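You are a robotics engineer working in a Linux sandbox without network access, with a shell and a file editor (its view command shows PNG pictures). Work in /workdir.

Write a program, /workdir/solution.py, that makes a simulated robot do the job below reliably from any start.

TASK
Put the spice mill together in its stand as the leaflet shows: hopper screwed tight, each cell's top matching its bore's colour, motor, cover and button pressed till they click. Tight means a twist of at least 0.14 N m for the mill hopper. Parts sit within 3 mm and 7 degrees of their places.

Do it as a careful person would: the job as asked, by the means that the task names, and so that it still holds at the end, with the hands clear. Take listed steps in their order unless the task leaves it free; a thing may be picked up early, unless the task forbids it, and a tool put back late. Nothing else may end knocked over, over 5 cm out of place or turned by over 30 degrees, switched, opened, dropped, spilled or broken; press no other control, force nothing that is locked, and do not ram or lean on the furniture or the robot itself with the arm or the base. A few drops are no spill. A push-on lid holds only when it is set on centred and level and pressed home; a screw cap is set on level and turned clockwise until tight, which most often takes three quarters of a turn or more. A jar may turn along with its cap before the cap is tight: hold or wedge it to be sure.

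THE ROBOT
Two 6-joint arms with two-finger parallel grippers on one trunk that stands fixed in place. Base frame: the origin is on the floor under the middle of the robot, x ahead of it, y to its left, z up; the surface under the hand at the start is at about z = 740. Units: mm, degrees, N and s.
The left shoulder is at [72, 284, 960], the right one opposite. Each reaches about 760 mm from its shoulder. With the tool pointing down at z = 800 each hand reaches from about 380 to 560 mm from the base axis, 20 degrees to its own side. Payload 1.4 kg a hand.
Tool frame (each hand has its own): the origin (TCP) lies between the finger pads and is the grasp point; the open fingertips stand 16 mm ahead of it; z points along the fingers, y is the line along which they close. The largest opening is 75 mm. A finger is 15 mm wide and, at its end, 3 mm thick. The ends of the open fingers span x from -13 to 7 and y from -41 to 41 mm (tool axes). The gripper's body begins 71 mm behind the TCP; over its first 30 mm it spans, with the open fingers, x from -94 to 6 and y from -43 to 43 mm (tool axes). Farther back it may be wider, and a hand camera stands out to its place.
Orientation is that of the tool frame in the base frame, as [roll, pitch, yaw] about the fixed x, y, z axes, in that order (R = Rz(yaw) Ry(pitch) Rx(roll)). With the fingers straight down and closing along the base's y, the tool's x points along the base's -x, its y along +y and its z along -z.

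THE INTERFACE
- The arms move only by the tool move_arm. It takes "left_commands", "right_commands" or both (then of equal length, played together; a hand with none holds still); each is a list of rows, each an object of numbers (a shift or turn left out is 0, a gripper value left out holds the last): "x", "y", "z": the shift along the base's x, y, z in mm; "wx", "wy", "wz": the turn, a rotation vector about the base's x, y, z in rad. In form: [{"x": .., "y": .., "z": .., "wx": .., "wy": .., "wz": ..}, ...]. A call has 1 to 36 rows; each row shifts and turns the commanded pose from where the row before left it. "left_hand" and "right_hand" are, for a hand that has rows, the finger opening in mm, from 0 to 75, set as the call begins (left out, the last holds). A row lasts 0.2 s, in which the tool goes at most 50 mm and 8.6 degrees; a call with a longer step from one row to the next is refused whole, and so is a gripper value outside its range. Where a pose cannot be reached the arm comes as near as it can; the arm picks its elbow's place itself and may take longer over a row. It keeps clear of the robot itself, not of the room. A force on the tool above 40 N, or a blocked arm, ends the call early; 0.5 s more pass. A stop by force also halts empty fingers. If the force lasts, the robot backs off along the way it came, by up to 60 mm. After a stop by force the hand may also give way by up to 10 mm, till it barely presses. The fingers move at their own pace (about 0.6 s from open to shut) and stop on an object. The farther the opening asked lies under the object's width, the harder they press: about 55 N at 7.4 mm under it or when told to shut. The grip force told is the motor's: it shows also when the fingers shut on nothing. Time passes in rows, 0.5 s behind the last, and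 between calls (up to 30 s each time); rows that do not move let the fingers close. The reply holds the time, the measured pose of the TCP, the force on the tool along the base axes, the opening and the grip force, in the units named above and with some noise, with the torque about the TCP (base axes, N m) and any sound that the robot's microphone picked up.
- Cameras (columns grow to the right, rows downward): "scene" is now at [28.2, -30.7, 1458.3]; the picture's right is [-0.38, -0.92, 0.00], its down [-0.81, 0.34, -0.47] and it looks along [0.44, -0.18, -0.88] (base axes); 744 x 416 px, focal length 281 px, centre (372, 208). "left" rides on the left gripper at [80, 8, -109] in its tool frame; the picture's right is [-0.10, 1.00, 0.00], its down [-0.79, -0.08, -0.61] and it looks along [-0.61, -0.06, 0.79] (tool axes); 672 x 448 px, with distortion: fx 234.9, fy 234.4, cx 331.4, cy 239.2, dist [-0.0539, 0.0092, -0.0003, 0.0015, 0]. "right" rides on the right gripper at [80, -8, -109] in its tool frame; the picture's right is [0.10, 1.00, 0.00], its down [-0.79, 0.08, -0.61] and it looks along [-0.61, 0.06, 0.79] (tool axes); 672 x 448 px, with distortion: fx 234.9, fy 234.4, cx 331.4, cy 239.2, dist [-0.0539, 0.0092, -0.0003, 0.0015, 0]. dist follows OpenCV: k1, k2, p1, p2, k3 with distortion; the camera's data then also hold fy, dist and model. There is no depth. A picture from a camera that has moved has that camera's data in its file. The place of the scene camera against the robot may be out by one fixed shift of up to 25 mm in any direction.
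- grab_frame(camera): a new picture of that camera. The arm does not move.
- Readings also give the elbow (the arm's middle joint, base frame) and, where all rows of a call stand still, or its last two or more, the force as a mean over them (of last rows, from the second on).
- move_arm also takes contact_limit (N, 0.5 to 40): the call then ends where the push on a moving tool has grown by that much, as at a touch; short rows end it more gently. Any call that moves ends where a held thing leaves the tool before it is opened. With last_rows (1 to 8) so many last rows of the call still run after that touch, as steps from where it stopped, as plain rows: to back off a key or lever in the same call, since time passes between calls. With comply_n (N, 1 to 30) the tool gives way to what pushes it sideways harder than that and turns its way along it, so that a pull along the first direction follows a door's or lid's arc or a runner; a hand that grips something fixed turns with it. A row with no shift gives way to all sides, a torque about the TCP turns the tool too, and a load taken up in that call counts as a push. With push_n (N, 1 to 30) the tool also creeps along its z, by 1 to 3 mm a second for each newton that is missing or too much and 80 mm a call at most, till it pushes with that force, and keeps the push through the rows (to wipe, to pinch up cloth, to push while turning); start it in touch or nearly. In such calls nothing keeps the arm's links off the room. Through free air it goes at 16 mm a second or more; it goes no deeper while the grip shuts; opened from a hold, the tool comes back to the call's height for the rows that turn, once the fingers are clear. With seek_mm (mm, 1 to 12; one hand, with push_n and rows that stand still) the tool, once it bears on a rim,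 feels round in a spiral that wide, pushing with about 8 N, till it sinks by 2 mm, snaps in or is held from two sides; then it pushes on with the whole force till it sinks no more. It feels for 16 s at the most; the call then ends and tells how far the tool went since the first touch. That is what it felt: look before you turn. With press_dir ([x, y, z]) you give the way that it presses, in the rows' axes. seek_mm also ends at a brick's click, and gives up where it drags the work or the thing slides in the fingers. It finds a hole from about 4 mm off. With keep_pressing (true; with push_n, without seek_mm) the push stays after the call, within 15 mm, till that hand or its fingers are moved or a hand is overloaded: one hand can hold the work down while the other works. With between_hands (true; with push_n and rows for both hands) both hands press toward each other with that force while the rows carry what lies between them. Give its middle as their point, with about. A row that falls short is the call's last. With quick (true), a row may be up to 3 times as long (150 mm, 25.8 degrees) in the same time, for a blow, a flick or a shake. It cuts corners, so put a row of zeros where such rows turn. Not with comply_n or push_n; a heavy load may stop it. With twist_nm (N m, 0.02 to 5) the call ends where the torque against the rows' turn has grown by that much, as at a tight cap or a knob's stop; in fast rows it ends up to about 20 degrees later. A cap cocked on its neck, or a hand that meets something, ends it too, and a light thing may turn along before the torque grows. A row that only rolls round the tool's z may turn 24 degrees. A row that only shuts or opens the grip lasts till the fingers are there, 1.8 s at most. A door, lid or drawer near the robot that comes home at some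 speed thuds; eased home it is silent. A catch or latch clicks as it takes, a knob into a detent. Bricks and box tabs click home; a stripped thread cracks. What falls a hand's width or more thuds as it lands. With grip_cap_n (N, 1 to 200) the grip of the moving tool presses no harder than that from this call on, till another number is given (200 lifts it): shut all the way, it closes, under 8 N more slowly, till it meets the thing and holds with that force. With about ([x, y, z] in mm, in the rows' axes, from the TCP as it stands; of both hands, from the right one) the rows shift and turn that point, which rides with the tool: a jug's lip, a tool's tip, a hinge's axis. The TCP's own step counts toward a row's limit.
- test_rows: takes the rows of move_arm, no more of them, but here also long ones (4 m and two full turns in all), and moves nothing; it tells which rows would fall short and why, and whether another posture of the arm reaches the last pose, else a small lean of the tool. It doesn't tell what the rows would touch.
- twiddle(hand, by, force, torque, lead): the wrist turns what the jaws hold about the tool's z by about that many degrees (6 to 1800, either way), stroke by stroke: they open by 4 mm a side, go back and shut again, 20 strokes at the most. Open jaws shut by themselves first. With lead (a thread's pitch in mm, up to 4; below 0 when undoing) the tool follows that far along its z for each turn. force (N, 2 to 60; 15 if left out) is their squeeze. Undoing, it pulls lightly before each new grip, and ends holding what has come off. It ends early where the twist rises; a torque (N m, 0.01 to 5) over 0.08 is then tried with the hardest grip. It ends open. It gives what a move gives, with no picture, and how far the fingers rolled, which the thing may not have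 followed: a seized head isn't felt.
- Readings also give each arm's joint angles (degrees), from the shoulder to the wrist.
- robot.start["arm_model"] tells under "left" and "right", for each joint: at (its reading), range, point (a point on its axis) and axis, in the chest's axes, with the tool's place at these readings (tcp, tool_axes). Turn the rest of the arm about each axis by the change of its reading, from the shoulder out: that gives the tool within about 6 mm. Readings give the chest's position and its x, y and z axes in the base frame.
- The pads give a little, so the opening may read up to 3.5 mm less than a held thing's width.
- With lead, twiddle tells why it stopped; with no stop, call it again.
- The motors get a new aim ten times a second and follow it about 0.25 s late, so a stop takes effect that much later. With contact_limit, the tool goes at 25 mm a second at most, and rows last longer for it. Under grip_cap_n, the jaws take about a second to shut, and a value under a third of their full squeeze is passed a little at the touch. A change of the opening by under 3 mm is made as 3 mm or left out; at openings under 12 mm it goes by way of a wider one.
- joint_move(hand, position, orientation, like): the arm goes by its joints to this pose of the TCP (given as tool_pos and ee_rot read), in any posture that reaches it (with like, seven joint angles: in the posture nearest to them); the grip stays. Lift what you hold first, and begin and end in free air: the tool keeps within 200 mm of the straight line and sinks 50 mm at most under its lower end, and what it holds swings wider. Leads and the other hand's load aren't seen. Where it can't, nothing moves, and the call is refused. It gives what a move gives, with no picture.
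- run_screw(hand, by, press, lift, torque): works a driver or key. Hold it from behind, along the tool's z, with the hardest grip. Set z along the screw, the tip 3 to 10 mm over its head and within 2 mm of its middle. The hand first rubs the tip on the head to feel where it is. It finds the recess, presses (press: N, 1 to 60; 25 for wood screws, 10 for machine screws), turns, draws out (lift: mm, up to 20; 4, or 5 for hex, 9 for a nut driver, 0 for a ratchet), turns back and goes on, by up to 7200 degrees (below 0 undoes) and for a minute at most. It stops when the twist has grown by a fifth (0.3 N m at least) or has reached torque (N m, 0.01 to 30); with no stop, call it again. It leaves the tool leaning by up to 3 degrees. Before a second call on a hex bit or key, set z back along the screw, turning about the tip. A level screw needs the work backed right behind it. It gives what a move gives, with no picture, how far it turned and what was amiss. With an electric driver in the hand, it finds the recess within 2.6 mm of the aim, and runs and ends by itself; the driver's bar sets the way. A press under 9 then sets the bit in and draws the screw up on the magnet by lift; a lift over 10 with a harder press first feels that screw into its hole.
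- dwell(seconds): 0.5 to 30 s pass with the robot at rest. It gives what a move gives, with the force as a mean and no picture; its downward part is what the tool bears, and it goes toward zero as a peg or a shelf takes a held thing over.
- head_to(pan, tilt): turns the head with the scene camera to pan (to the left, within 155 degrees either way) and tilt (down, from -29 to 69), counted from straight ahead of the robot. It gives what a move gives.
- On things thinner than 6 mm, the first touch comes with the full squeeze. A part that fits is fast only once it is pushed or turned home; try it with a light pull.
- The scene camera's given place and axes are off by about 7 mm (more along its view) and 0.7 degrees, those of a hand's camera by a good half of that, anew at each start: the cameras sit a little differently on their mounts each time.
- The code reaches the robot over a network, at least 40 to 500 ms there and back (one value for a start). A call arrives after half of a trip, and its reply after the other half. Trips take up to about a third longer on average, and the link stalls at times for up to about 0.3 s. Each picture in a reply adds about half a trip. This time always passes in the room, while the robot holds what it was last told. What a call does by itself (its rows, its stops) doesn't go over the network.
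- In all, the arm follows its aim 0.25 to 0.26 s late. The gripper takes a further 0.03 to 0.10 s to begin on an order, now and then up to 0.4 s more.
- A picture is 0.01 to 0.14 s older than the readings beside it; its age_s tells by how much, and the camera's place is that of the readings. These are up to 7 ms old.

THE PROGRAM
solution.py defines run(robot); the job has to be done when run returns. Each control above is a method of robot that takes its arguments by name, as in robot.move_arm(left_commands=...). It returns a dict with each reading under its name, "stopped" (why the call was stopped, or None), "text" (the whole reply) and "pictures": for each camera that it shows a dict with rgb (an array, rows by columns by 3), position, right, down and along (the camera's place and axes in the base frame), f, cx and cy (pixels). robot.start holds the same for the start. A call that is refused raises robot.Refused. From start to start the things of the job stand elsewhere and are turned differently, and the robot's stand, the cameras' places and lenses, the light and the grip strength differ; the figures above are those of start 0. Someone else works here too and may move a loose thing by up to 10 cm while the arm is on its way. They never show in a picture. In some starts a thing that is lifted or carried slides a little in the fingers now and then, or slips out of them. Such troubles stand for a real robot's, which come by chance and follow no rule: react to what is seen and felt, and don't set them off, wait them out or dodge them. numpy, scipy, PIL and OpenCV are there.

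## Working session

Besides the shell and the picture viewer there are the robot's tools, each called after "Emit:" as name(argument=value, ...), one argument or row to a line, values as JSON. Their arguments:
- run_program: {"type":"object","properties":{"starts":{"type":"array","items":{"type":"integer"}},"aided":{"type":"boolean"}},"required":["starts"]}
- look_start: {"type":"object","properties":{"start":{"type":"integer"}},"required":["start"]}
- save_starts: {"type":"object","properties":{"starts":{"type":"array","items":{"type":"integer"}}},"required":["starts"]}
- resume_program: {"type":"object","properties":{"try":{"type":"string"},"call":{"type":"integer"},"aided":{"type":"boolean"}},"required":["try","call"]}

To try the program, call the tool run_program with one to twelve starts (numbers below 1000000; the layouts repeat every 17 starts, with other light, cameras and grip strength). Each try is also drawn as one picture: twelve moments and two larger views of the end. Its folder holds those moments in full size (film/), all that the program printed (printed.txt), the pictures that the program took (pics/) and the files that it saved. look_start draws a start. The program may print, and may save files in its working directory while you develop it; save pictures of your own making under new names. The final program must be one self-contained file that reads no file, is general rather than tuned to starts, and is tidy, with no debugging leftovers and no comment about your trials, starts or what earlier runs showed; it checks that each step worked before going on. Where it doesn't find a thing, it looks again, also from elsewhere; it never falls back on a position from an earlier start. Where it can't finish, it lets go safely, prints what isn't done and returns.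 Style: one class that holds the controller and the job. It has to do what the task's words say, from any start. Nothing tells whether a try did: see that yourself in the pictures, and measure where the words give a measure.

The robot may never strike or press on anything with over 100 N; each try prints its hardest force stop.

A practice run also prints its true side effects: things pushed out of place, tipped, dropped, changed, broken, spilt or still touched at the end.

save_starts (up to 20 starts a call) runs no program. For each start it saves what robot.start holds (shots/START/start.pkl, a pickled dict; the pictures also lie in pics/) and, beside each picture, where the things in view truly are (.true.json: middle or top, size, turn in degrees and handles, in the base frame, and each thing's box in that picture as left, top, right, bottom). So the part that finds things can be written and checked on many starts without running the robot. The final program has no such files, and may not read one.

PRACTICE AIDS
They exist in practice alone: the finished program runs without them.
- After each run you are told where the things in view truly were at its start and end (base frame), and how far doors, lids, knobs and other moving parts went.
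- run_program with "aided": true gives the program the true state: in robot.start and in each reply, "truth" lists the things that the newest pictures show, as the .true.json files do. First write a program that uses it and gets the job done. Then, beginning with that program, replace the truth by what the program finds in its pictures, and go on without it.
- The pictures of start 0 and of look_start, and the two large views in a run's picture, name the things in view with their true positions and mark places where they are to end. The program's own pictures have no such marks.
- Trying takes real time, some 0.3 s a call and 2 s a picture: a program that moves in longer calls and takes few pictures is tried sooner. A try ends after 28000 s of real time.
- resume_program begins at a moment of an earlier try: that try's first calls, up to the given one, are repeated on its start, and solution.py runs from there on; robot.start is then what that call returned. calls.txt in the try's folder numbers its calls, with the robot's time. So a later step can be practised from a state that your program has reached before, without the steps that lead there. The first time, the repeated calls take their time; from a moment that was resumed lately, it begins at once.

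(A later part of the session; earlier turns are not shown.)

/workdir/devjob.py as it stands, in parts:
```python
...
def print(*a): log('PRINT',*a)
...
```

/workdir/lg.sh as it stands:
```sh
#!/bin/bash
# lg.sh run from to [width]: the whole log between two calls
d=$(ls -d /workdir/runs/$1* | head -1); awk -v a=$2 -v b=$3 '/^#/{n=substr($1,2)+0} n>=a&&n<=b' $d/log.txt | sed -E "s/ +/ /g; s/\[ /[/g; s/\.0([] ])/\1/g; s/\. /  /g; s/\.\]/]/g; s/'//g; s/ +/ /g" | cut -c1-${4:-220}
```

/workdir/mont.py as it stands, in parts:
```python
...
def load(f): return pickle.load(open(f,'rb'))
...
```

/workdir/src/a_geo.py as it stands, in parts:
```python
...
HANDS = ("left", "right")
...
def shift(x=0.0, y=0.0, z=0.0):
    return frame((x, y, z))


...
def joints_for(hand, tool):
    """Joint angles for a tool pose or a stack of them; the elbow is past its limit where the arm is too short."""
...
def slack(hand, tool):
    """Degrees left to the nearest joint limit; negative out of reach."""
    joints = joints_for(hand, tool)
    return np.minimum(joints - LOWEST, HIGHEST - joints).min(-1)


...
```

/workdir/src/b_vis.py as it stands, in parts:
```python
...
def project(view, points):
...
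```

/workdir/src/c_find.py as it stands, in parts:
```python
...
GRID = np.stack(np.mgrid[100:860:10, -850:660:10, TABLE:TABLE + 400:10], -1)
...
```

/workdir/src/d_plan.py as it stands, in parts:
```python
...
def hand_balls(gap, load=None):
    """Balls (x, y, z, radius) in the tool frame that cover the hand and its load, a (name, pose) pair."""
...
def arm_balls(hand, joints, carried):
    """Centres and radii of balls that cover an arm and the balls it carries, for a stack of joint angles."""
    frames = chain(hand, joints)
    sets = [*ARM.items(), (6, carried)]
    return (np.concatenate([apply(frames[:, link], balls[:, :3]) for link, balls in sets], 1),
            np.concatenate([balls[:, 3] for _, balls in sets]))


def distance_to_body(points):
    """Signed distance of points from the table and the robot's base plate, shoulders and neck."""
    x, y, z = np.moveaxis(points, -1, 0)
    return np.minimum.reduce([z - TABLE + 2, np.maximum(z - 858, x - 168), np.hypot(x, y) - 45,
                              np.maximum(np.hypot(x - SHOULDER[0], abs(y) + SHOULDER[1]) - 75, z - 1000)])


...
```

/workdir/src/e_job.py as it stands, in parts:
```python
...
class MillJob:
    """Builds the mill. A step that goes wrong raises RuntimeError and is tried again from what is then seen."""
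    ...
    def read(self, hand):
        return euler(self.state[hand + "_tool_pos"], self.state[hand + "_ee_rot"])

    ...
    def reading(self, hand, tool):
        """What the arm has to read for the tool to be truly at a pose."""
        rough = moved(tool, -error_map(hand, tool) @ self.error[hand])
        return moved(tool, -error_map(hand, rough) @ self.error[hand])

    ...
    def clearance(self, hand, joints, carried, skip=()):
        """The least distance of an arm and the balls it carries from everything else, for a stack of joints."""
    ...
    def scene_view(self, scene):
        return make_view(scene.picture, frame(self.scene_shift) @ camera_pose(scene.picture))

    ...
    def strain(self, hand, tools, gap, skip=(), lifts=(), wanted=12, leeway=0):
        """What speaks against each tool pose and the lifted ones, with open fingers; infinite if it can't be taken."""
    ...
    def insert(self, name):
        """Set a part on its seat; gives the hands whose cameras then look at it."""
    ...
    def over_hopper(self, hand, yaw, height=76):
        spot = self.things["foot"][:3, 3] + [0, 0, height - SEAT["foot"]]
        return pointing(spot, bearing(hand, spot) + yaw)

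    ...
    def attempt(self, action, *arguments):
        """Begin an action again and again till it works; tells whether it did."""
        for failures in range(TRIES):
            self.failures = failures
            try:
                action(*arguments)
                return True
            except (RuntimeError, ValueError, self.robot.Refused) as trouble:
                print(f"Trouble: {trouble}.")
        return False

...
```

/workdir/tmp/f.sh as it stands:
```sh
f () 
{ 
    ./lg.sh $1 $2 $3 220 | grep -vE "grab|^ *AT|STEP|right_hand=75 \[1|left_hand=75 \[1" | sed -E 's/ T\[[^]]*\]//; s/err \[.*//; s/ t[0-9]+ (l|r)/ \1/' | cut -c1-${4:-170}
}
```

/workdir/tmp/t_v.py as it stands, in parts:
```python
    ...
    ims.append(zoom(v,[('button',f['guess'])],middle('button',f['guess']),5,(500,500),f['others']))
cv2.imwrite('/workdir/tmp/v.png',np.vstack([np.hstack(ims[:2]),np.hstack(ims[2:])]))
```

Emit:
run_program(
  starts=[42,59,60,62,70,57,58,61,63,65],
  aided=true,
)

```text
start 42: the program ran to its end; ended at 978 s after 461 calls; force stops 0; side effects: none; picture: runs/050_start42/film.png
truly, at the start (base frame, mm): mill stand middle [363.0, 201.0, 751.0], turned 122.0 degrees; mill foot middle [519.0, 206.0, 762.0], turned 144.0 degrees; grinding cone middle [617.0, 202.0, 773.0], turned -53.0 degrees; battery cell middle [468.0, -7.0, 755.0], turned -93.0 degrees; battery cell middle [466.0, -41.0, 755.0], turned -93.0 degrees; battery cell middle [464.0, -75.0, 755.0], turned -93.0 degrees; battery cell middle [462.0, -109.0, 755.0], turned -93.0 degrees; mill hopper middle [567.0, 293.0, 760.0], turned 115.0 degrees; motor unit middle [556.0, 24.0, 769.0], turned -50.0 degrees; mill cover middle [572.0, -81.0, 765.0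], turned 105.0 degrees; mill button middle [305.0, 6.0, 747.0], turned -170.0 degrees; drive spindle middle [450.0, -433.0, 777.0], turned -90.0 degrees; paddle knob middle [450.0, -500.0, 748.0], turned 180.0 degrees; food pusher middle [450.0, -569.0, 767.0], turned -90.0 degrees; whipping paddle middle [480.0, -335.0, 769.0], turned -75.0 degrees; processor base middle [575.0, -521.0, 807.0], turned -90.0 degrees
truly, at the end (base frame, mm): mill stand middle [359.0, 111.0, 751.0], turned 139.0 degrees; mill foot middle [359.0, 111.0, 770.0], turned 120.0 degrees; grinding cone middle [359.0, 111.0, 793.0], turned -89.0 degrees; mill hopper middle [359.0, 111.0, 804.0], turned -110.0 degrees; motor unit middle [359.0, 111.0, 846.0], turned -95.0 degrees; mill cover middle [359.0, 111.0, 869.0], turned -141.0 degrees; mill button middle [359.0, 111.0, 909.0], turned -129.0 degrees; food pusher middle [450.0, -569.0, 767.0], turned -90.0 degrees; drive spindle middle [450.0, -433.0, 777.0], turned -90.0 degrees; paddle knob middle [450.0, -500.0, 748.0], turned 180.0 degrees
built 11

start 59: the program ran to its end; ended at 1173 s after 537 calls; force stops 0; side effects: none; picture: runs/050_start59/film.png
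truly, at the start (base frame, mm): mill stand middle [363.0, 201.0, 751.0], turned 122.0 degrees; mill foot middle [519.0, 206.0, 762.0], turned 144.0 degrees; grinding cone middle [617.0, 202.0, 773.0], turned -53.0 degrees; battery cell middle [468.0, -7.0, 755.0], turned -93.0 degrees; battery cell middle [466.0, -41.0, 755.0], turned -93.0 degrees; battery cell middle [464.0, -75.0, 755.0], turned -93.0 degrees; battery cell middle [462.0, -109.0, 755.0], turned -93.0 degrees; mill hopper middle [567.0, 294.0, 760.0], turned 115.0 degrees; motor unit middle [556.0, 24.0, 769.0], turned -50.0 degrees; mill cover middle [572.0, -80.0, 765.0], turned 105.0 degrees; mill button middle [305.0, 6.0, 747.0], turned -170.0 degrees; drive spindle middle [450.0, -433.0, 777.0], turned -90.0 degrees; paddle knob middle [450.0, -500.0, 748.0], turned 180.0 degrees; food pusher middle [450.0, -569.0, 767.0], turned -90.0 degrees; whipping paddle middle [480.0, -335.0, 769.0], turned -75.0 degrees; processor base middle [575.0, -521.0, 807.0], turned -90.0 degrees
truly, at the end (base frame, mm): mill stand middle [360.0, 111.0, 751.0], turned 120.0 degrees; mill foot middle [360.0, 111.0, 770.0], turned 118.0 degrees; mill hopper middle [360.0, 111.0, 804.0], turned -101.0 degrees; motor unit middle [360.0, 111.0, 846.0], turned -43.0 degrees; mill cover middle [360.0, 111.0, 869.0], turned -96.0 degrees; mill button middle [360.0, 111.0, 909.0], turned 172.0 degrees; food pusher middle [450.0, -569.0, 767.0], turned -90.0 degrees; drive spindle middle [450.0, -433.0, 777.0], turned -90.0 degrees; paddle knob middle [450.0, -500.0, 748.0], turned 180.0 degrees
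built 11

start 60: the program ran to its end; ended at 1197 s after 545 calls; force stops 0; side effects: none; picture: runs/050_start60/film.png
truly, at the start (base frame, mm): mill stand middle [581.0, 42.0, 751.0], turned -18.0 degrees; mill foot middle [361.0, 164.0, 762.0], turned -70.0 degrees; grinding cone middle [445.0, 279.0, 773.0], turned 75.0 degrees; battery cell middle [456.0, 59.0, 755.0], turned -120.0 degrees; battery cell middle [439.0, 29.0, 755.0], turned -120.0 degrees; battery cell middle [422.0, 0.0, 755.0], turned -120.0 degrees; battery cell middle [405.0, -29.0, 755.0], turned -120.0 degrees; mill hopper middle [676.0, 174.0, 760.0], turned -8.0 degrees; motor unit middle [516.0, -237.0, 769.0], turned -82.0 degrees; mill cover middle [499.0, 197.0, 765.0], turned -161.0 degrees; mill button middle [546.0, -97.0, 747.0], turned -96.0 degrees; cell rest middle [431.0, 15.0, 747.0], turned -120.0 degrees; whipping paddle middle [480.0, -335.0, 769.0], turned -75.0 degrees; drive spindle middle [450.0, -433.0, 777.0], turned -90.0 degrees; processor lid middle [650.0, -315.0, 765.0], turned 180.0 degrees; paddle knob middle [450.0, -500.0, 748.0], turned 180.0 degrees
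truly, at the end (base frame, mm): mill stand middle [340.0, -106.0, 751.0], turned -25.0 degrees; mill foot middle [340.0, -106.0, 770.0], turned -139.0 degrees; grinding cone middle [340.0, -106.0, 793.0], turned 65.0 degrees; mill hopper middle [340.0, -106.0, 804.0], turned 111.0 degrees; motor unit middle [340.0, -106.0, 846.0], turned -83.0 degrees; mill cover middle [340.0, -106.0, 869.0], turned 121.0 degrees; mill button middle [340.0, -106.0, 909.0], turned -104.0 degrees; food pusher middle [450.0, -569.0, 767.0], turned -90.0 degrees; drive spindle middle [450.0, -433.0, 777.0], turned -90.0 degrees; paddle knob middle [450.0, -500.0, 748.0], turned 180.0 degrees
built 11

start 62: the program ran to its end; ended at 1158 s after 495 calls; force stops 0; side effects: none; picture: runs/050_start62/film.png
truly, at the start (base frame, mm): mill stand middle [647.0, -17.0, 751.0], turned 89.0 degrees; mill foot middle [389.0, 160.0, 762.0], turned -147.0 degrees; grinding cone middle [532.0, 219.0, 773.0], turned -12.0 degrees; battery cell middle [463.0, -89.0, 755.0], turned -108.0 degrees; battery cell middle [453.0, -121.0, 755.0], turned -108.0 degrees; battery cell middle [442.0, -153.0, 755.0], turned -108.0 degrees; battery cell middle [432.0, -186.0, 755.0], turned -108.0 degrees; mill hopper middle [669.0, 163.0, 760.0], turned 83.0 degrees; motor unit middle [577.0, -135.0, 769.0], turned -150.0 degrees; mill cover middle [589.0, -238.0, 765.0], turned -77.0 degrees; mill button middle [445.0, 81.0, 747.0], turned 55.0 degrees; drive spindle middle [450.0, -483.0, 777.0], turned -90.0 degrees; paddle knob middle [450.0, -550.0, 748.0], turned 180.0 degrees; food pusher middle [450.0, -619.0, 767.0], turned -90.0 degrees; whipping paddle middle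 [480.0, -385.0, 769.0], turned -75.0 degrees; processor base middle [575.0, -571.0, 807.0], turned -90.0 degrees
truly, at the end (base frame, mm): mill stand middle [319.0, 30.0, 751.0], turned 149.0 degrees; mill foot middle [319.0, 30.0, 770.0], turned 171.0 degrees; grinding cone middle [318.0, 31.0, 793.0], turned -104.0 degrees; mill hopper middle [319.0, 30.0, 804.0], turned -147.0 degrees; motor unit middle [319.0, 30.0, 846.0], turned -96.0 degrees; mill cover middle [319.0, 30.0, 869.0], turned -99.0 degrees; mill button middle [319.0, 30.0, 909.0], turned 36.0 degrees; drive spindle middle [450.0, -483.0, 777.0], turned -90.0 degrees; food pusher middle [450.0, -619.0, 767.0], turned -90.0 degrees; paddle knob middle [450.0, -550.0, 748.0], turned 180.0 degrees
built 11

start 70: the program ran to its end; ended at 1162 s after 554 calls; force stops 0; side effects: none; picture: runs/050_start70/film.png
truly, at the start (base frame, mm): mill stand middle [632.0, 31.0, 751.0], turned -50.0 degrees; mill foot middle [489.0, 76.0, 762.0], turned 12.0 degrees; grinding cone middle [398.0, 95.0, 773.0], turned -33.0 degrees; battery cell middle [454.0, -63.0, 755.0], turned -86.0 degrees; battery cell middle [456.0, -97.0, 755.0], turned -86.0 degrees; battery cell middle [459.0, -131.0, 755.0], turned -86.0 degrees; battery cell middle [461.0, -165.0, 755.0], turned -86.0 degrees; mill hopper middle [481.0, 167.0, 760.0], turned 43.0 degrees; motor unit middle [596.0, -182.0, 769.0], turned -134.0 degrees; mill cover middle [599.0, 160.0, 765.0], turned 168.0 degrees; mill button middle [283.0, 137.0, 747.0], turned -101.0 degrees; cell rest middle [457.0, -114.0, 747.0], turned -86.0 degrees; whipping paddle middle [480.0, -335.0, 769.0], turned -75.0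 degrees; drive spindle middle [450.0, -433.0, 777.0], turned -90.0 degrees
truly, at the end (base frame, mm): mill stand middle [303.0, -14.0, 751.0], turned -103.0 degrees; mill foot middle [302.0, -15.0, 770.0], turned -48.0 degrees; grinding cone middle [302.0, -14.0, 793.0], turned -56.0 degrees; mill hopper middle [302.0, -15.0, 804.0], turned -175.0 degrees; motor unit middle [302.0, -15.0, 846.0], turned -80.0 degrees; mill cover middle [302.0, -15.0, 869.0], turned 141.0 degrees; mill button middle [302.0, -15.0, 909.0], turned -116.0 degrees; food pusher middle [450.0, -569.0, 767.0], turned -90.0 degrees; drive spindle middle [450.0, -433.0, 777.0], turned -90.0 degrees; paddle knob middle [450.0, -500.0, 748.0], turned 180.0 degrees
built 11

start 57: the program ran to its end; ended at 1117 s after 580 calls; force stops 0; side effects: none; picture: runs/050_start57/film.png
truly, at the start (base frame, mm): mill stand middle [332.0, 222.0, 751.0], turned -40.0 degrees; mill foot middle [642.0, 315.0, 762.0], turned 17.0 degrees; grinding cone middle [630.0, 104.0, 773.0], turned -98.0 degrees; battery cell middle [410.0, 84.0, 755.0], turned -117.0 degrees; battery cell middle [394.0, 54.0, 755.0], turned -117.0 degrees; battery cell middle [379.0, 24.0, 755.0], turned -117.0 degrees; battery cell middle [364.0, -7.0, 755.0], turned -117.0 degrees; mill hopper middle [610.0, 167.0, 760.0], turned 13.0 degrees; motor unit middle [540.0, -78.0, 769.0], turned 133.0 degrees; mill cover middle [561.0, 11.0, 765.0], turned 58.0 degrees; mill button middle [509.0, -184.0, 747.0], turned 9.0 degrees; cell rest middle [387.0, 39.0, 747.0], turned -117.0 degrees; whipping paddle middle [480.0, -285.0, 769.0], turned -75.0 degrees; drive spindle middle [450.0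, -383.0, 777.0], turned -90.0 degrees; paddle knob middle [450.0, -450.0, 748.0], turned 180.0 degrees; processor lid middle [650.0, -265.0, 765.0], turned 180.0 degrees
truly, at the end (base frame, mm): mill stand middle [360.0, -123.0, 751.0], turned -35.0 degrees; mill foot middle [360.0, -124.0, 770.0], turned -43.0 degrees; grinding cone middle [361.0, -124.0, 793.0], turned -147.0 degrees; mill hopper middle [360.0, -124.0, 804.0], turned 137.0 degrees; motor unit middle [360.0, -124.0, 846.0], turned 98.0 degrees; mill cover middle [360.0, -124.0, 869.0], turned 63.0 degrees; mill button middle [360.0, -124.0, 909.0], turned 22.0 degrees; food pusher middle [450.0, -519.0, 767.0], turned -90.0 degrees; paddle knob middle [450.0, -450.0, 748.0], turned 180.0 degrees; drive spindle middle [450.0, -383.0, 777.0], turned -90.0 degrees
built 11

start 58: the program ran to its end; ended at 531 s after 215 calls; force stops 0; side effects: none; picture: runs/050_start58/film.png
truly, at the start (base frame, mm): mill stand middle [309.0, -106.0, 751.0], turned 19.0 degrees; mill foot middle [408.0, 201.0, 762.0], turned 124.0 degrees; grinding cone middle [614.0, 122.0, 773.0], turned 110.0 degrees; battery cell middle [446.0, -29.0, 755.0], turned -70.0 degrees; battery cell middle [457.0, -61.0, 755.0], turned -70.0 degrees; battery cell middle [469.0, -92.0, 755.0], turned -70.0 degrees; battery cell middle [481.0, -124.0, 755.0], turned -70.0 degrees; mill hopper middle [579.0, -54.0, 760.0], turned -105.0 degrees; motor unit middle [588.0, 32.0, 769.0], turned 97.0 degrees; mill cover middle [646.0, -241.0, 765.0], turned -22.0 degrees; mill button middle [552.0, -165.0, 747.0], turned -61.0 degrees; cell rest middle [463.0, -76.0, 747.0], turned -70.0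 degrees; whipping paddle middle [480.0, -385.0, 769.0], turned -75.0 degrees; drive spindle middle [450.0, -483.0, 777.0], turned -90.0 degrees
truly, at the end (base frame, mm): mill stand middle [326.0, -153.0, 751.0], turned -10.0 degrees; mill foot middle [326.0, -153.0, 770.0], turned 61.0 degrees; grinding cone middle [326.0, -153.0, 793.0], turned 65.0 degrees; battery cell middle [446.0, -29.0, 755.0], turned -70.0 degrees; battery cell middle [457.0, -61.0, 755.0], turned -70.0 degrees; battery cell middle [469.0, -92.0, 755.0], turned -70.0 degrees; battery cell middle [481.0, -124.0, 755.0], turned -70.0 degrees; mill hopper middle [326.0, -153.0, 809.0], turned -124.0 degrees; motor unit middle [588.0, 32.0, 769.0], turned 97.0 degrees; mill cover middle [646.0, -241.0, 765.0], turned -22.0 degrees; mill button middle [552.0, -165.0, 747.0], turned -61.0 degrees; drive spindle middle [450.0, -483.0, 777.0], turned -90.0 degrees; food pusher middle [450.0, -619.0, 767.0], turned -90.0 degrees; paddle knob middle [450.0, -550.0, 748.0], turned 180.0 degrees
built 4

start 61: the program ran to its end; ended at 1419 s after 669 calls; force stops 0; side effects: none; picture: runs/050_start61/film.png
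truly, at the start (base frame, mm): mill stand middle [470.0, 41.0, 751.0], turned 109.0 degrees; mill foot middle [566.0, 154.0, 762.0], turned -81.0 degrees; grinding cone middle [678.0, 6.0, 773.0], turned -16.0 degrees; battery cell middle [446.0, -65.0, 755.0], turned -85.0 degrees; battery cell middle [449.0, -98.0, 755.0], turned -85.0 degrees; battery cell middle [452.0, -132.0, 755.0], turned -85.0 degrees; battery cell middle [454.0, -166.0, 755.0], turned -85.0 degrees; mill hopper middle [569.0, -117.0, 760.0], turned 89.0 degrees; motor unit middle [608.0, 11.0, 769.0], turned 109.0 degrees; mill cover middle [595.0, -222.0, 765.0], turned -119.0 degrees; mill button middle [344.0, -121.0, 747.0], turned 76.0 degrees; drive spindle middle [450.0, -483.0, 777.0], turned -90.0 degrees; paddle knob middle [450.0, -550.0, 748.0], turned 180.0 degrees; food pusher middle [450.0, -619.0, 767.0], turned -90.0 degrees; whipping paddle middle [480.0, -385.0, 769.0], turned -75.0 degrees; processor base middle [575.0, -571.0, 807.0], turned -90.0 degrees
truly, at the end (base frame, mm): mill stand middle [317.0, 52.0, 751.0], turned 105.0 degrees; mill foot middle [317.0, 51.0, 770.0], turned -140.0 degrees; mill hopper middle [317.0, 51.0, 804.0], turned -92.0 degrees; motor unit middle [317.0, 51.0, 846.0], turned 66.0 degrees; mill cover middle [317.0, 51.0, 869.0], turned -140.0 degrees; mill button middle [317.0, 51.0, 909.0], turned -137.0 degrees; drive spindle middle [450.0, -483.0, 777.0], turned -90.0 degrees; food pusher middle [450.0, -619.0, 767.0], turned -90.0 degrees; paddle knob middle [450.0, -550.0, 748.0], turned 180.0 degrees
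built 11

start 63: the program ran to its end; ended at 1037 s after 528 calls; force stops 0; side effects: none; picture: runs/050_start63/film.png
truly, at the start (base frame, mm): mill stand middle [641.0, 20.0, 751.0], turned 3.0 degrees; mill foot middle [529.0, -4.0, 762.0], turned 18.0 degrees; grinding cone middle [481.0, 154.0, 773.0], turned 94.0 degrees; battery cell middle [470.0, -108.0, 755.0], turned -77.0 degrees; battery cell middle [477.0, -141.0, 755.0], turned -77.0 degrees; battery cell middle [485.0, -175.0, 755.0], turned -77.0 degrees; battery cell middle [492.0, -208.0, 755.0], turned -77.0 degrees; mill hopper middle [556.0, 212.0, 760.0], turned -50.0 degrees; motor unit middle [629.0, -143.0, 769.0], turned -161.0 degrees; mill cover middle [372.0, -58.0, 765.0], turned 10.0 degrees; mill button middle [392.0, 150.0, 747.0], turned -117.0 degrees; drive spindle middle [450.0, -483.0, 777.0], turned -90.0 degrees; paddle knob middle [450.0, -550.0, 748.0], turned 180.0 degrees; whipping paddle middle [480.0, -385.0, 769.0], turned -75.0 degrees; food pusher middle [450.0, -619.0, 767.0], turned -90.0 degrees; processor base middle [575.0, -571.0, 807.0], turned -90.0 degrees
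truly, at the end (base frame, mm): mill stand middle [321.0, 48.0, 751.0], turned -12.0 degrees; mill foot middle [322.0, 48.0, 770.0], turned 9.0 degrees; mill hopper middle [322.0, 48.0, 804.0], turned 131.0 degrees; motor unit middle [322.0, 48.0, 846.0], turned -144.0 degrees; mill cover middle [322.0, 48.0, 869.0], turned 160.0 degrees; mill button middle [322.0, 48.0, 909.0], turned -146.0 degrees; drive spindle middle [450.0, -483.0, 777.0], turned -90.0 degrees; food pusher middle [450.0, -619.0, 767.0], turned -90.0 degrees; paddle knob middle [450.0, -550.0, 748.0], turned 180.0 degrees
built 11

start 65: the program ran to its end; ended at 1190 s after 590 calls; force stops 0; side effects: none; picture: runs/050_start65/film.png
truly, at the start (base frame, mm): mill stand middle [657.0, 84.0, 751.0], turned 7.0 degrees; mill foot middle [644.0, -101.0, 762.0], turned 145.0 degrees; grinding cone middle [356.0, -83.0, 773.0], turned -160.0 degrees; battery cell middle [500.0, -39.0, 755.0], turned -121.0 degrees; battery cell middle [482.0, -68.0, 755.0], turned -121.0 degrees; battery cell middle [465.0, -97.0, 755.0], turned -121.0 degrees; battery cell middle [447.0, -126.0, 755.0], turned -121.0 degrees; mill hopper middle [512.0, 82.0, 760.0], turned 122.0 degrees; motor unit middle [549.0, 194.0, 769.0], turned 1.0 degrees; mill cover middle [619.0, -238.0, 765.0], turned -145.0 degrees; mill button middle [356.0, 77.0, 747.0], turned -35.0 degrees; drive spindle middle [450.0, -483.0, 777.0], turned -90.0 degrees; paddle knob middle [450.0, -550.0, 748.0], turned 180.0 degrees; whipping paddle middle [480.0, -385.0, 769.0], turned -75.0 degrees; food pusher middle [450.0, -619.0, 767.0], turned -90.0 degrees; processor base middle [575.0, -571.0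, 807.0], turned -90.0 degrees
truly, at the end (base frame, mm): mill stand middle [298.0, 4.0, 751.0], turned -2.0 degrees; mill foot middle [298.0, 4.0, 770.0], turned 154.0 degrees; mill hopper middle [298.0, 4.0, 804.0], turned -100.0 degrees; motor unit middle [298.0, 4.0, 846.0], turned -87.0 degrees; mill cover middle [298.0, 4.0, 869.0], turned -130.0 degrees; mill button middle [298.0, 4.0, 909.0], turned -38.0 degrees; drive spindle middle [450.0, -483.0, 777.0], turned -90.0 degrees; food pusher middle [450.0, -619.0, 767.0], turned -90.0 degrees; paddle knob middle [450.0, -550.0, 748.0], turned 180.0 degrees
built 11
```

```bash
cd /workdir; for d in runs/050_*; do echo "== $d: $(grep PRINT $d/log.txt | sed 's/PRINT //; s/Trouble: //' | uniq -c | tr -s ' ' | tr '\n' '|' | cut -c1-600)"; done; grep -E "STEP|AT |PRINT" runs/050_start58/log.txt | sed -E 's/ real.*//' | head -40 | tr '\n' '|'; echo; source tmp/f.sh; f 050_start58 0 30 230
```

```text
== runs/050_start42:  2 the cell slipped out of the fingers.| 1 The mill is put together.|
== runs/050_start57:  1 the fingers did not close on the stand.| 1 the fingers did not close on the cover.| 1 The mill is put together.|
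== runs/050_start58:  1 the stand slipped out of the fingers.| 14 the left arm did not get where it was sent.| 1 Not done: hopper, motor, cell0, cell1, cell2, cell3, cover, button|
== runs/050_start59:  1 The mill is put together.|
== runs/050_start60:  1 The mill is put together.|
== runs/050_start61:  2 the cell slipped out of the fingers.| 1 the cover slipped out of the fingers.| 1 the button slipped out of the fingers.| 1 the button can't be held as it has to be.| 1 The mill is put together.|
== runs/050_start62:  1 The mill is put together.|
== runs/050_start63:  1 no free way for the left arm.| 1 The mill is put together.|
== runs/050_start65:  1 the stand is not where it seemed to be.| 1 the stand slipped out of the fingers.| 1 the cell slipped out of the fingers.| 1 The mill is put together.|
== runs/050_start70:  1 the stand is not where it seemed to be.| 1 the fingers did not close on the cell.| 1 The mill is put together.|
STEP stand_0|   AT note_slip < play < follow < travel < set_down < place_stand|PRINT Trouble: the stand slipped out of the fingers.|STEP stand_19|STEP foot_45|STEP cone_70|STEP hopper_104|   AT follow < travel < screw < tighten|PRINT Trouble: the left arm did not get where it was sent.|STEP hopper_149|   AT follow < travel < screw < tighten|PRINT Trouble: the left arm did not get where it was sent.|STEP hopper_154|   AT follow < travel < screw < tighten|PRINT Trouble: the left arm did not get where it was sent.|STEP hopper_159|   AT follow < travel < screw < tighten|PRINT Trouble: the left arm did not get where it was sent.|STEP hopper_164|   AT follow < travel < screw < tighten|PRINT Trouble: the left arm did not get where it was sent.|STEP hopper_169|   AT follow < travel < screw < tighten|PRINT Trouble: the left arm did not get where it was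 sent.|STEP hopper_174|   AT follow < travel < screw < tighten|PRINT Trouble: the left arm did not get where it was sent.|STEP hopper_179|   AT follow < travel < screw < tighten|PRINT Trouble: the left arm did not get where it was sent.|STEP hopper_184|   AT follow < travel < screw < tighten|PRINT Trouble: the left arm did not get where it was sent.|STEP hopper_189|   AT follow < travel < screw < tighten|PRINT Trouble: the left arm did not get where it was sent.|STEP hopper_194|   AT follow < travel < screw < tighten|PRINT Trouble: the left arm did not get where it was sent.|STEP hopper_199|
 DETECT 107s scene lost [] stand [288 -113] [-21.3 -7.5 0 ]; foot [389 198] [-18.9 -2.6 -0 ]; cone [599 119] [-15.2 -3.2 -0 ]; hopper [563 -60] [-16.2 -5.5 0 ]; motor [570 27] [-17.6 -5 -0 ]; cell0 [437 -68] [-19.5 -7 -0
#4 right=26 right_hand=75 [276.5 -195.7 785.4] [180 29.8 -100.2] F[-0.18 0.06 -0.15] g75.0/0.1
 locate right [stand] m 0.57 moved [15.2 18.4 -1.7] axis [-0 -0.1 57.3] truth [309 -106 751] t0 y19 est-truth [-6 10.9 -1.7] 
 plan stand left pitch 20 yaw -80 1.6s
#8 left=30 left_hand=75 [336.1 -75 840.2] [179.9 19.6 100.1] F[-1.09 0.95 -0.1] g75.0/0.0
 locate left [stand] m 0.71 moved [0.8 -4.4 -0.2] axis [0 -0.1 57.3] truth [309 -106 751] t0 y19 est-truth [-5.3 6.5 -2 ] 
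 plan stand left pitch 20 yaw -70 0.8s
#10 left=4 [266.4 -109.4 837.8] [-179.4 20.7 110.5] F[1 -1.4 0] g75.0/0.0
#11 left=5 left_hand=38 [267.6 -116.4 813.9] [180 21.3 111.4] F[-0.04 0.44 0.4] g38.0/0.1
 locate left [stand] m 0.70 moved [-0.1 -0.2 -0 ] axis [0.1 -0.1 57.3] truth [309 -106 751] t0 y19 est-truth [-5.3 6.3 -2 ] 
#13 left=3 [268.8 -117.6 792.1] [-179.5 20.9 111.8] F[1.6 -1.4 0] g38.0/0.1
#14 left=8 contact_limit=12 [269 -122.6 773.8] [-179.6 21 111.6] F[-0.6 0.5 0.6] g38.0/0.0
#15 left=1 left_hand=0 [270.2 -122.4 773.3] [-179.7 21.2 111.8] F[-0.04 1.48 1.29] g21.1/56.9
#16 left=3 [266.5 -119.9 781.3] [-179 20.3 111.8] F[0 -0.3 -5.2] g21.1/56.8
#17 left=7 [263.8 -113.1 825] [-178.9 20.3 111.9] F[-0.15 -0.19 -4.46] g21.1/56.9
 load stand m 0.69 (0.69 0.69) change [-2.9 -0.2 0.9 -0.1 -0.1 0.1] axis [0.9 -0.6 57.3] truth [301 -100 801] t1 y15 est-truth [-3.2 6.8 -0.7]
#19 left=6 [292.1 31.9 822.1] [179.9 21.9 129.9] F[0.6 -1.1 -0.7] g0.0/44.2 stopped in row 6 (left hand): the held thing left the tool
PRINT Trouble: the stand slipped out of the fingers.
 DETECT 3s scene lost [] stand [311 22] [-12.2 13.2 0 ]
#22 left=30 left_hand=75 [354.7 113.4 802] [179.4 30.2 71.4] F[-0.2 -0.04 0.33] g75.0/0.1
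 locate left [stand] m 0.37 NOMATCH moved [0 0 0] axis [0 0 -57.3] truth [323 9 751] t0 y27 est-truth [-12.2 13.2 0 ] 
 DETECT 1s hand lost [] stand [317 18] [-5.9 9.5 -0 ]
 locate left [stand] m 0.62 moved [-2.4 -4.6 -0.2] axis [0.4 0.4 57.3] truth [323 9 751] t0 y27 est-truth [-8.2 4.8 -0.2] 
 plan stand left pitch 20 yaw -20 1.7s
#24 left=22 left_hand=75 [315.9 41.5 839.7] [-179 20.8 161.2] F[1 -0.59 -0.11] g75.0/0.0
 locate left [stand] m 0.59 moved [1.6 1 -0 ] axis [0.4 0.4 57.3] truth [323 9 751] t0 y27 est-truth [-6.6 5.8 -0.2] 
 plan stand left pitch 20 yaw -20 2.0s
#26 left=6 left_hand=38 [324.8 40.3 810.3] [-179.4 20.7 161.9] F[-0.9 0.63 0.04] g38.0/0.1
 locate left [stand] m 0.55 moved [0.7 1.2 0 ] axis [0.4 0.3 57.3] truth [323 9 751] t0 y27 est-truth [-5.9 7 -0.2] 
#28 left=3 [330.2 43.5 791.5] [-179.4 20.8 161.9] F[-0.5 -0.1 1.2] g38.0/0.1
#29 left=9 contact_limit=12 [333 42.6 768.1] [-179.6 20.9 161.3] F[-0.1 0.5 -0.6] g38.0/0.2
#30 left=1 left_hand=0 [332.7 42.7 767.9] [-179.6 20.7 160.8] F[-1.66 0.28 3.02] g22.4/57.1
```

View /workdir/runs/050_start58/film.png

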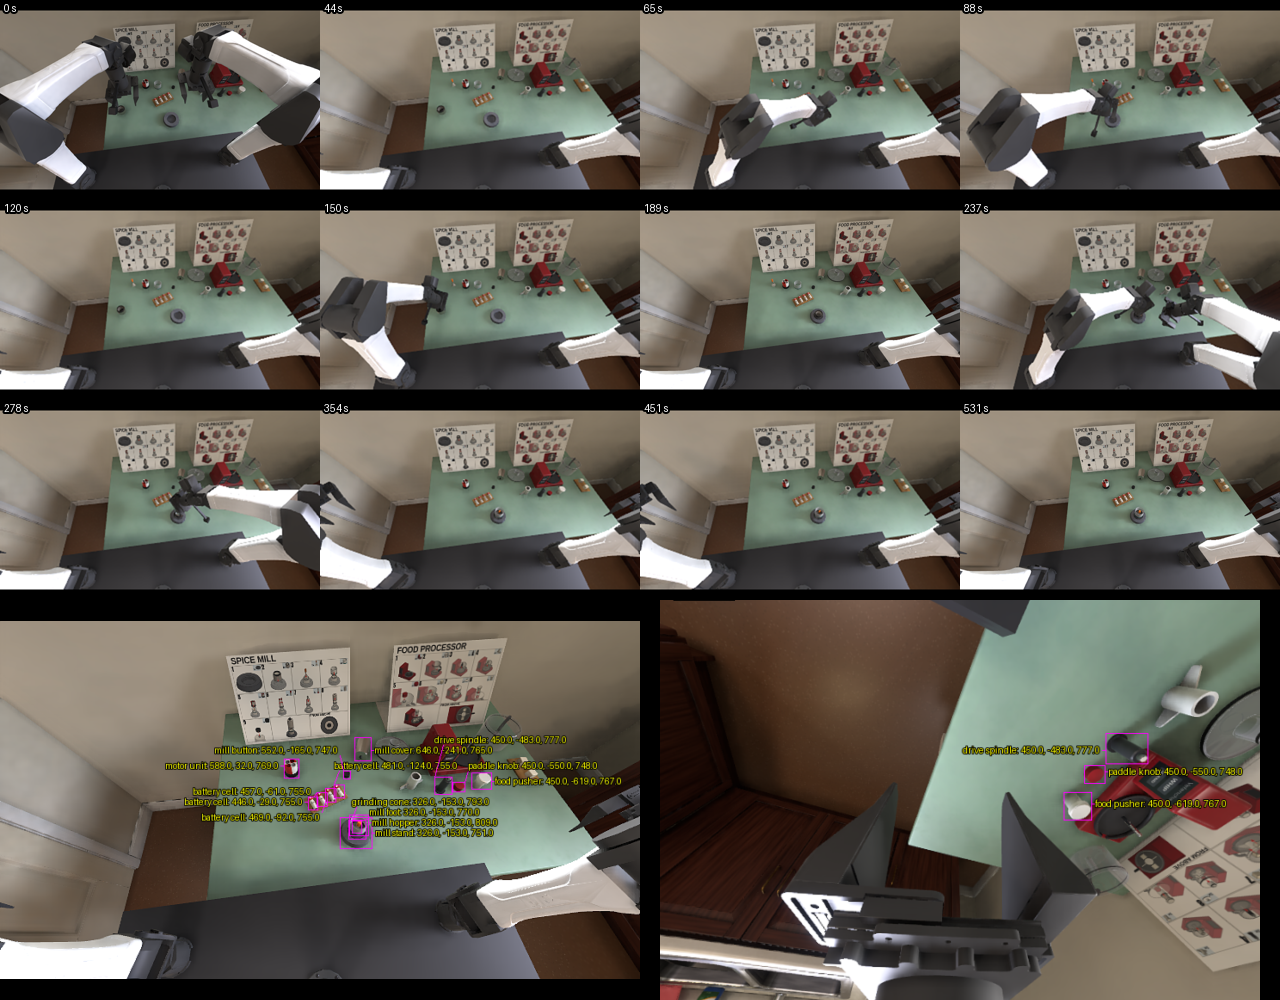

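```bash
cd /workdir && source tmp/f.sh; f 050_start58 144 156 220; cat > tmp/t_c.py <<'E'
import sys,re; sys.path.insert(0,'/workdir')
exec(open('/workdir/dev.py').read())
s=MillJob.__new__(MillJob); s.__dict__.update(pickle.load(open('/workdir/runs/050_start58/state_hopper_149.pkl','rb'))); s.failures=0
print(s.things['stand'][:3,3],s.things['foot'][:3,3],s.scene_shift,s.error)
for h in HANDS:
    T=np.array([s.over_hopper(h,y) for y in (-90,-45,0,45,90)]); print(h,s.strain(h,T,75,s.built),slack(h,T),slack(h,s.reading(h,T)),s.clearance(h,joints_for(h,T),hand_balls(75),s.built)); print(joints_for(h,T).round())
s.error={h:np.zeros(12) for h in HANDS}
print('slack map right arm, rows x, columns y',list(range(-200,41,20)))
for x in range(280,461,20):
    o=[]
    for y in range(-200,41,20):
        s.things['foot']=shift(x,y,748); o.append('%3d/%3d'%(slack('right',np.array([s.over_hopper('right',w) for w in (-90,-45,0,45,90)])).min(),slack('right',np.array([s.over_hopper('right',w,130) for w in (-90,-45,0,45,90)])).min()))
    print(x,' '.join(o))
E
python tmp/t_c.py
```

```text
#144 right=4 [317.8 -152.7 843.9] [-179.1 33.6 -137.5] F[-0.3 1.6 -0.3] g67.8/0.1
#145 right=7 right_hand=75 [307.2 -161.9 892.5] [-178.9 33.8 -137.4] F[-0.24 0.14 -0.19] g74.9/0.0
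 locate left [stand, foot, cone] m 0.70 moved [-0.1 -0.3 -0 ] axis [0.3 0.1 57.3] truth [326 -153 751] t0 y-10 est-truth [-5.8 5.5 0 ] 
 PROUD hopper 4.7 m 0.73 tilt 0.5 truth [326 -153 809] t0 y-124 est-truth [-5.5 5.5 0 ]
#149 left=30 [301.5 503.6 1025.2] [179.7 2 -136.7] F[-0.5 -1.4 -0.2] g74.7/0.0
PRINT Trouble: the left arm did not get where it was sent.
#151 right=30 right_hand=75 [340.6 -209.1 839.9] [-175.6 30.4 -76.5] F[-0.44 -0.23 0.34] g74.9/0.0
 locate right [stand, foot, cone] m 0.52 moved [-0.8 1.1 -0.1] axis [0.1 0.1 57.3] truth [326 -153 751] t0 y-10 est-truth [-6.7 6.6 -0.1] 
 PROUD hopper 5.4 m 0.59 tilt 1 truth [326 -153 809] t0 y-124 est-truth [-6.6 6.6 -0.1]
#154 left=30 [310.5 498.8 1023] [179.8 1.6 -138.5] F[-0.2 -1.5 -0.5] g74.7/0.0
PRINT Trouble: the left arm did not get where it was sent.
#156 right=30 right_hand=75 [347.3 -196.7 851.8] [-175.6 20.2 -66.9] F[0.13 0.29 0.2] g74.9/0.1
[ 320.13 -147.56  740.02] [ 320.16 -147.55  748.02] [ 19.68  10.92 -11.84] {'left': array([-0.23,  0.41,  0.04,  0.76, -0.12, -0.68, -5.09, 10.29, -0.69, -0.38, -0.21,  0.14]), 'right': array([-0.02,  0.28,  0.22,  2.47,  1.15,  2.18, -4.01, -2.94, -0.74,  0.14, -0.07,  0.17])}
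left [inf inf inf inf inf] [ 10.85 -16.27 -21.8  -16.27  10.85] [ -6.99 -20.32 -23.43 -20.2   -6.82] [ 4.59 14.6  17.74  9.85 -0.91]
[[ 65.  70.  33.  77.  90. -85.]
 [ 63.  80.   4.  97.  90. -42.]
 [ 60.  80.  -2. 102.  90.   0.]
 [ 57.  80.   4.  97.  90.  42.]
 [ 55.  70.  33.  77.  90.  85.]]
right [2.07  inf  inf 0.58  inf] [36.3  46.79 45.67 46.79 36.3 ] [38.86 49.75 48.69 49.76 34.14] [ 1.34 -0.96 -1.04  6.26  0.45]
[[ 22.  19. 123.  39.  90.  82.]
 [ 25.  24. 115.  41.  90.  40.]
 [ 30.  26. 112.  42.  90.   0.]
 [ 36.  24. 115.  41.  90. -40.]
 [ 39.  19. 123.  39.  90. -82.]]
slack map right arm, rows x, columns y [-200, -180, -160, -140, -120, -100, -80, -60, -40, -20, 0, 20, 40]
280  37/ 37  37/ 37  37/ 37  37/ 36  36/ 35  36/ 34  36/ 33  35/ 32  35/ 30  35/ 28  34/ 26  34/ 24  31/ 21
300  37/ 37  37/ 36  36/ 36  36/ 35  36/ 34  36/ 33  35/ 32  35/ 30  35/ 29  34/ 27  34/ 24  32/ 22  29/ 19
320  36/ 35  36/ 35  36/ 34  36/ 34  35/ 33  35/ 31  35/ 30  35/ 29  34/ 27  34/ 25  32/ 22  30/ 20  26/ 16
340  36/ 34  36/ 34  36/ 33  35/ 32  35/ 31  35/ 30  35/ 28  34/ 27  34/ 25  33/ 23  30/ 20  27/ 17  23/ 13
360  35/ 33  35/ 32  35/ 31  35/ 30  35/ 29  34/ 28  34/ 26  34/ 24  32/ 22  30/ 20  27/ 17  24/ 13  20/  8
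380  35/ 31  35/ 30  35/ 29  35/ 28  34/ 27  34/ 25  34/ 24  32/ 22  30/ 20  27/ 17  24/ 13  20/  9  15/  0
400  35/ 29  34/ 28  34/ 27  34/ 26  34/ 24  33/ 23  31/ 21  29/ 19  26/ 16  23/ 13  20/  8  15/  0   4/-10
420  34/ 26  34/ 25  34/ 24  33/ 23  31/ 21  30/ 20  28/ 18  25/ 15  22/ 12  19/  7  14/ -1   2/-11 -11/-17
440  33/ 23  32/ 22  31/ 21  30/ 20  28/ 18  26/ 16  24/ 13  21/ 10  17/  5  12/ -7  -6/-12 -12/-17 -18/-23
460  30/ 20  29/ 18  27/ 17  26/ 15  24/ 13  22/ 11  19/  7  15/  1   9/ -9  -8/-14 -13/-19 -19/-23 -23/-23
```

```bash
cd /workdir && cat > tmp/t_c.py <<'E'
import sys,re; sys.path.insert(0,'/workdir')
exec(open('/workdir/dev.py').read())
s=MillJob.__new__(MillJob); s.__dict__.update(pickle.load(open('/workdir/runs/050_start58/state_hopper_149.pkl','rb'))); s.failures=0
h='right'; T=np.array([s.over_hopper(h,y) for y in (-90,-45,0,45,90)]); c,r=arm_balls(h,joints_for(h,T),hand_balls(75))
F=ndimage.map_coordinates(s.space,np.moveaxis(c-GRID[0,0,0],-1,0)/10,order=1,mode='nearest')-r
print(F.min(1),c[np.arange(5),F.argmin(1)],(distance_to_body(c)-r).min(1))
print([ (w.round(1)) for a,w in s.fixes])
v=s.scene_view(s.scene); im=np.clip(v.rgb[:,:,::-1],0,255).astype(np.uint8).copy(); im2=im.copy(); im2[~s.scene.free]=im2[~s.scene.free]//2+np.array([0,0,120],np.uint8)
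p=project(v,s.things['stand'][:3,3]).astype(int); cut=lambda a:cv2.resize(a[p[1]-70:p[1]+40,p[0]-70:p[0]+70],None,fx=5,fy=5,interpolation=cv2.INTER_NEAREST)
cv2.imwrite('/workdir/tmp/v.png',np.hstack([cut(im),cut(im2)]))
hh=(s.space<0).sum(2); i,j=22,70
print(hh[i-10:i+12,j-10:j+11])
E
python tmp/t_c.py
```

```text
[ 1.34 -0.96 -1.04  6.26  0.45] [[ 288.38 -173.01  800.57]
 [ 324.11 -106.86  799.76]
 [ 323.66 -101.1   824.14]
 [ 304.19  -97.9   901.02]
 [ 287.63 -174.14  806.46]] [61.76 52.02 58.69 61.76 54.32]
[array([ 267.2,  -84.5, -710.9]), array([ 367.2,  216.3, -698.2]), array([ 574.7,  138.2, -687.4]), array([ 537.1,  -42.4, -700.2])]
[[ 0  0  0  0  0  0  0  0  0  0  0  0  0  0  0  0  0  0  0  0  0]
 [ 0  0  0  0  0  0  0  0  0  0  0  0  0  0  0  0  0  0  0  0  0]
 [ 0  0  0  0  0  0  0  0  0  0  0  0  0  0  0  0  0  0  0  0  0]
 [ 0  0  0  0  0  0  0  0  0  0  0  0  0  0  0  0  0  0  0  0  0]
 [ 0  0  0  0  0  0  0  0  0  0  0  0  0  0  0  0  0  0  0  0  0]
 [ 0  0  0  0  0  0  0  0  0  0  0  0  0  0  0  0  0  0  0  0  0]
 [ 0  0  0  0  0  0  0  0 11  4  3  3  3  5  0  0  0  0  0  0  0]
 [ 0  0  0  0  0  0  0  8  3  0  0  0  1  3  6  0  0  0  0  0  0]
 [ 0  0  0  0  0  0  4  0  0  0  0  0  0  1  4  0  0  0  0  0  0]
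 [ 0  0  0  0  0  1  4  0  0  0  0  0  0  0  3 14  0  0  0  0  0]
 [ 0  0  0  0  0  1  0  0  0  0  0  0  0  0  4 10  0  0  0  0  0]
 [ 0  0  0  0  0  0  0  0  0  0  0  0  0  0 10  7  0  0  0  0  0]
 [ 0  0  0  0  0  0  0  0  0  0  0  0  0  0  6  2  0  0  0  0  0]
 [ 0  0  0  0  0  0  0  0  0  0  0  0  0  5  3  0  0  0  0  0  0]
 [ 0  0  0  0  0  0  0  0  0  0  0  0  0  2  0  0  0  0  0  0  0]
 [ 0  0  0  0  0  0  0  0  0  0  0  0  0  0  0  0  0  0  0  0  0]
 [ 0  0  0  0  0  0  0  0  0  0  0  0  0  0  0  0  0  0  0  0  0]
 [ 0  0  0  0  0  0  0  0  0  0  0  0  0  0  0  0  0  0  0  0  0]
 [ 0  0  0  0  0  0  0  0  0  0  0  0  0  0  0  0  0  0  0  0  0]
 [ 0  0  0  0  0  0  0  0  0  0  0  0  0  0  0  0  0  0  0  0  0]
 [ 0  0  0  0  0  0  0  0  0  0  0  0  0  0  0  0  0  0  0  0  0]
 [ 0  0  0  0  0  0  0  0  0  0  0  0  0  0  0  0  0  0  0  0  0]]
```

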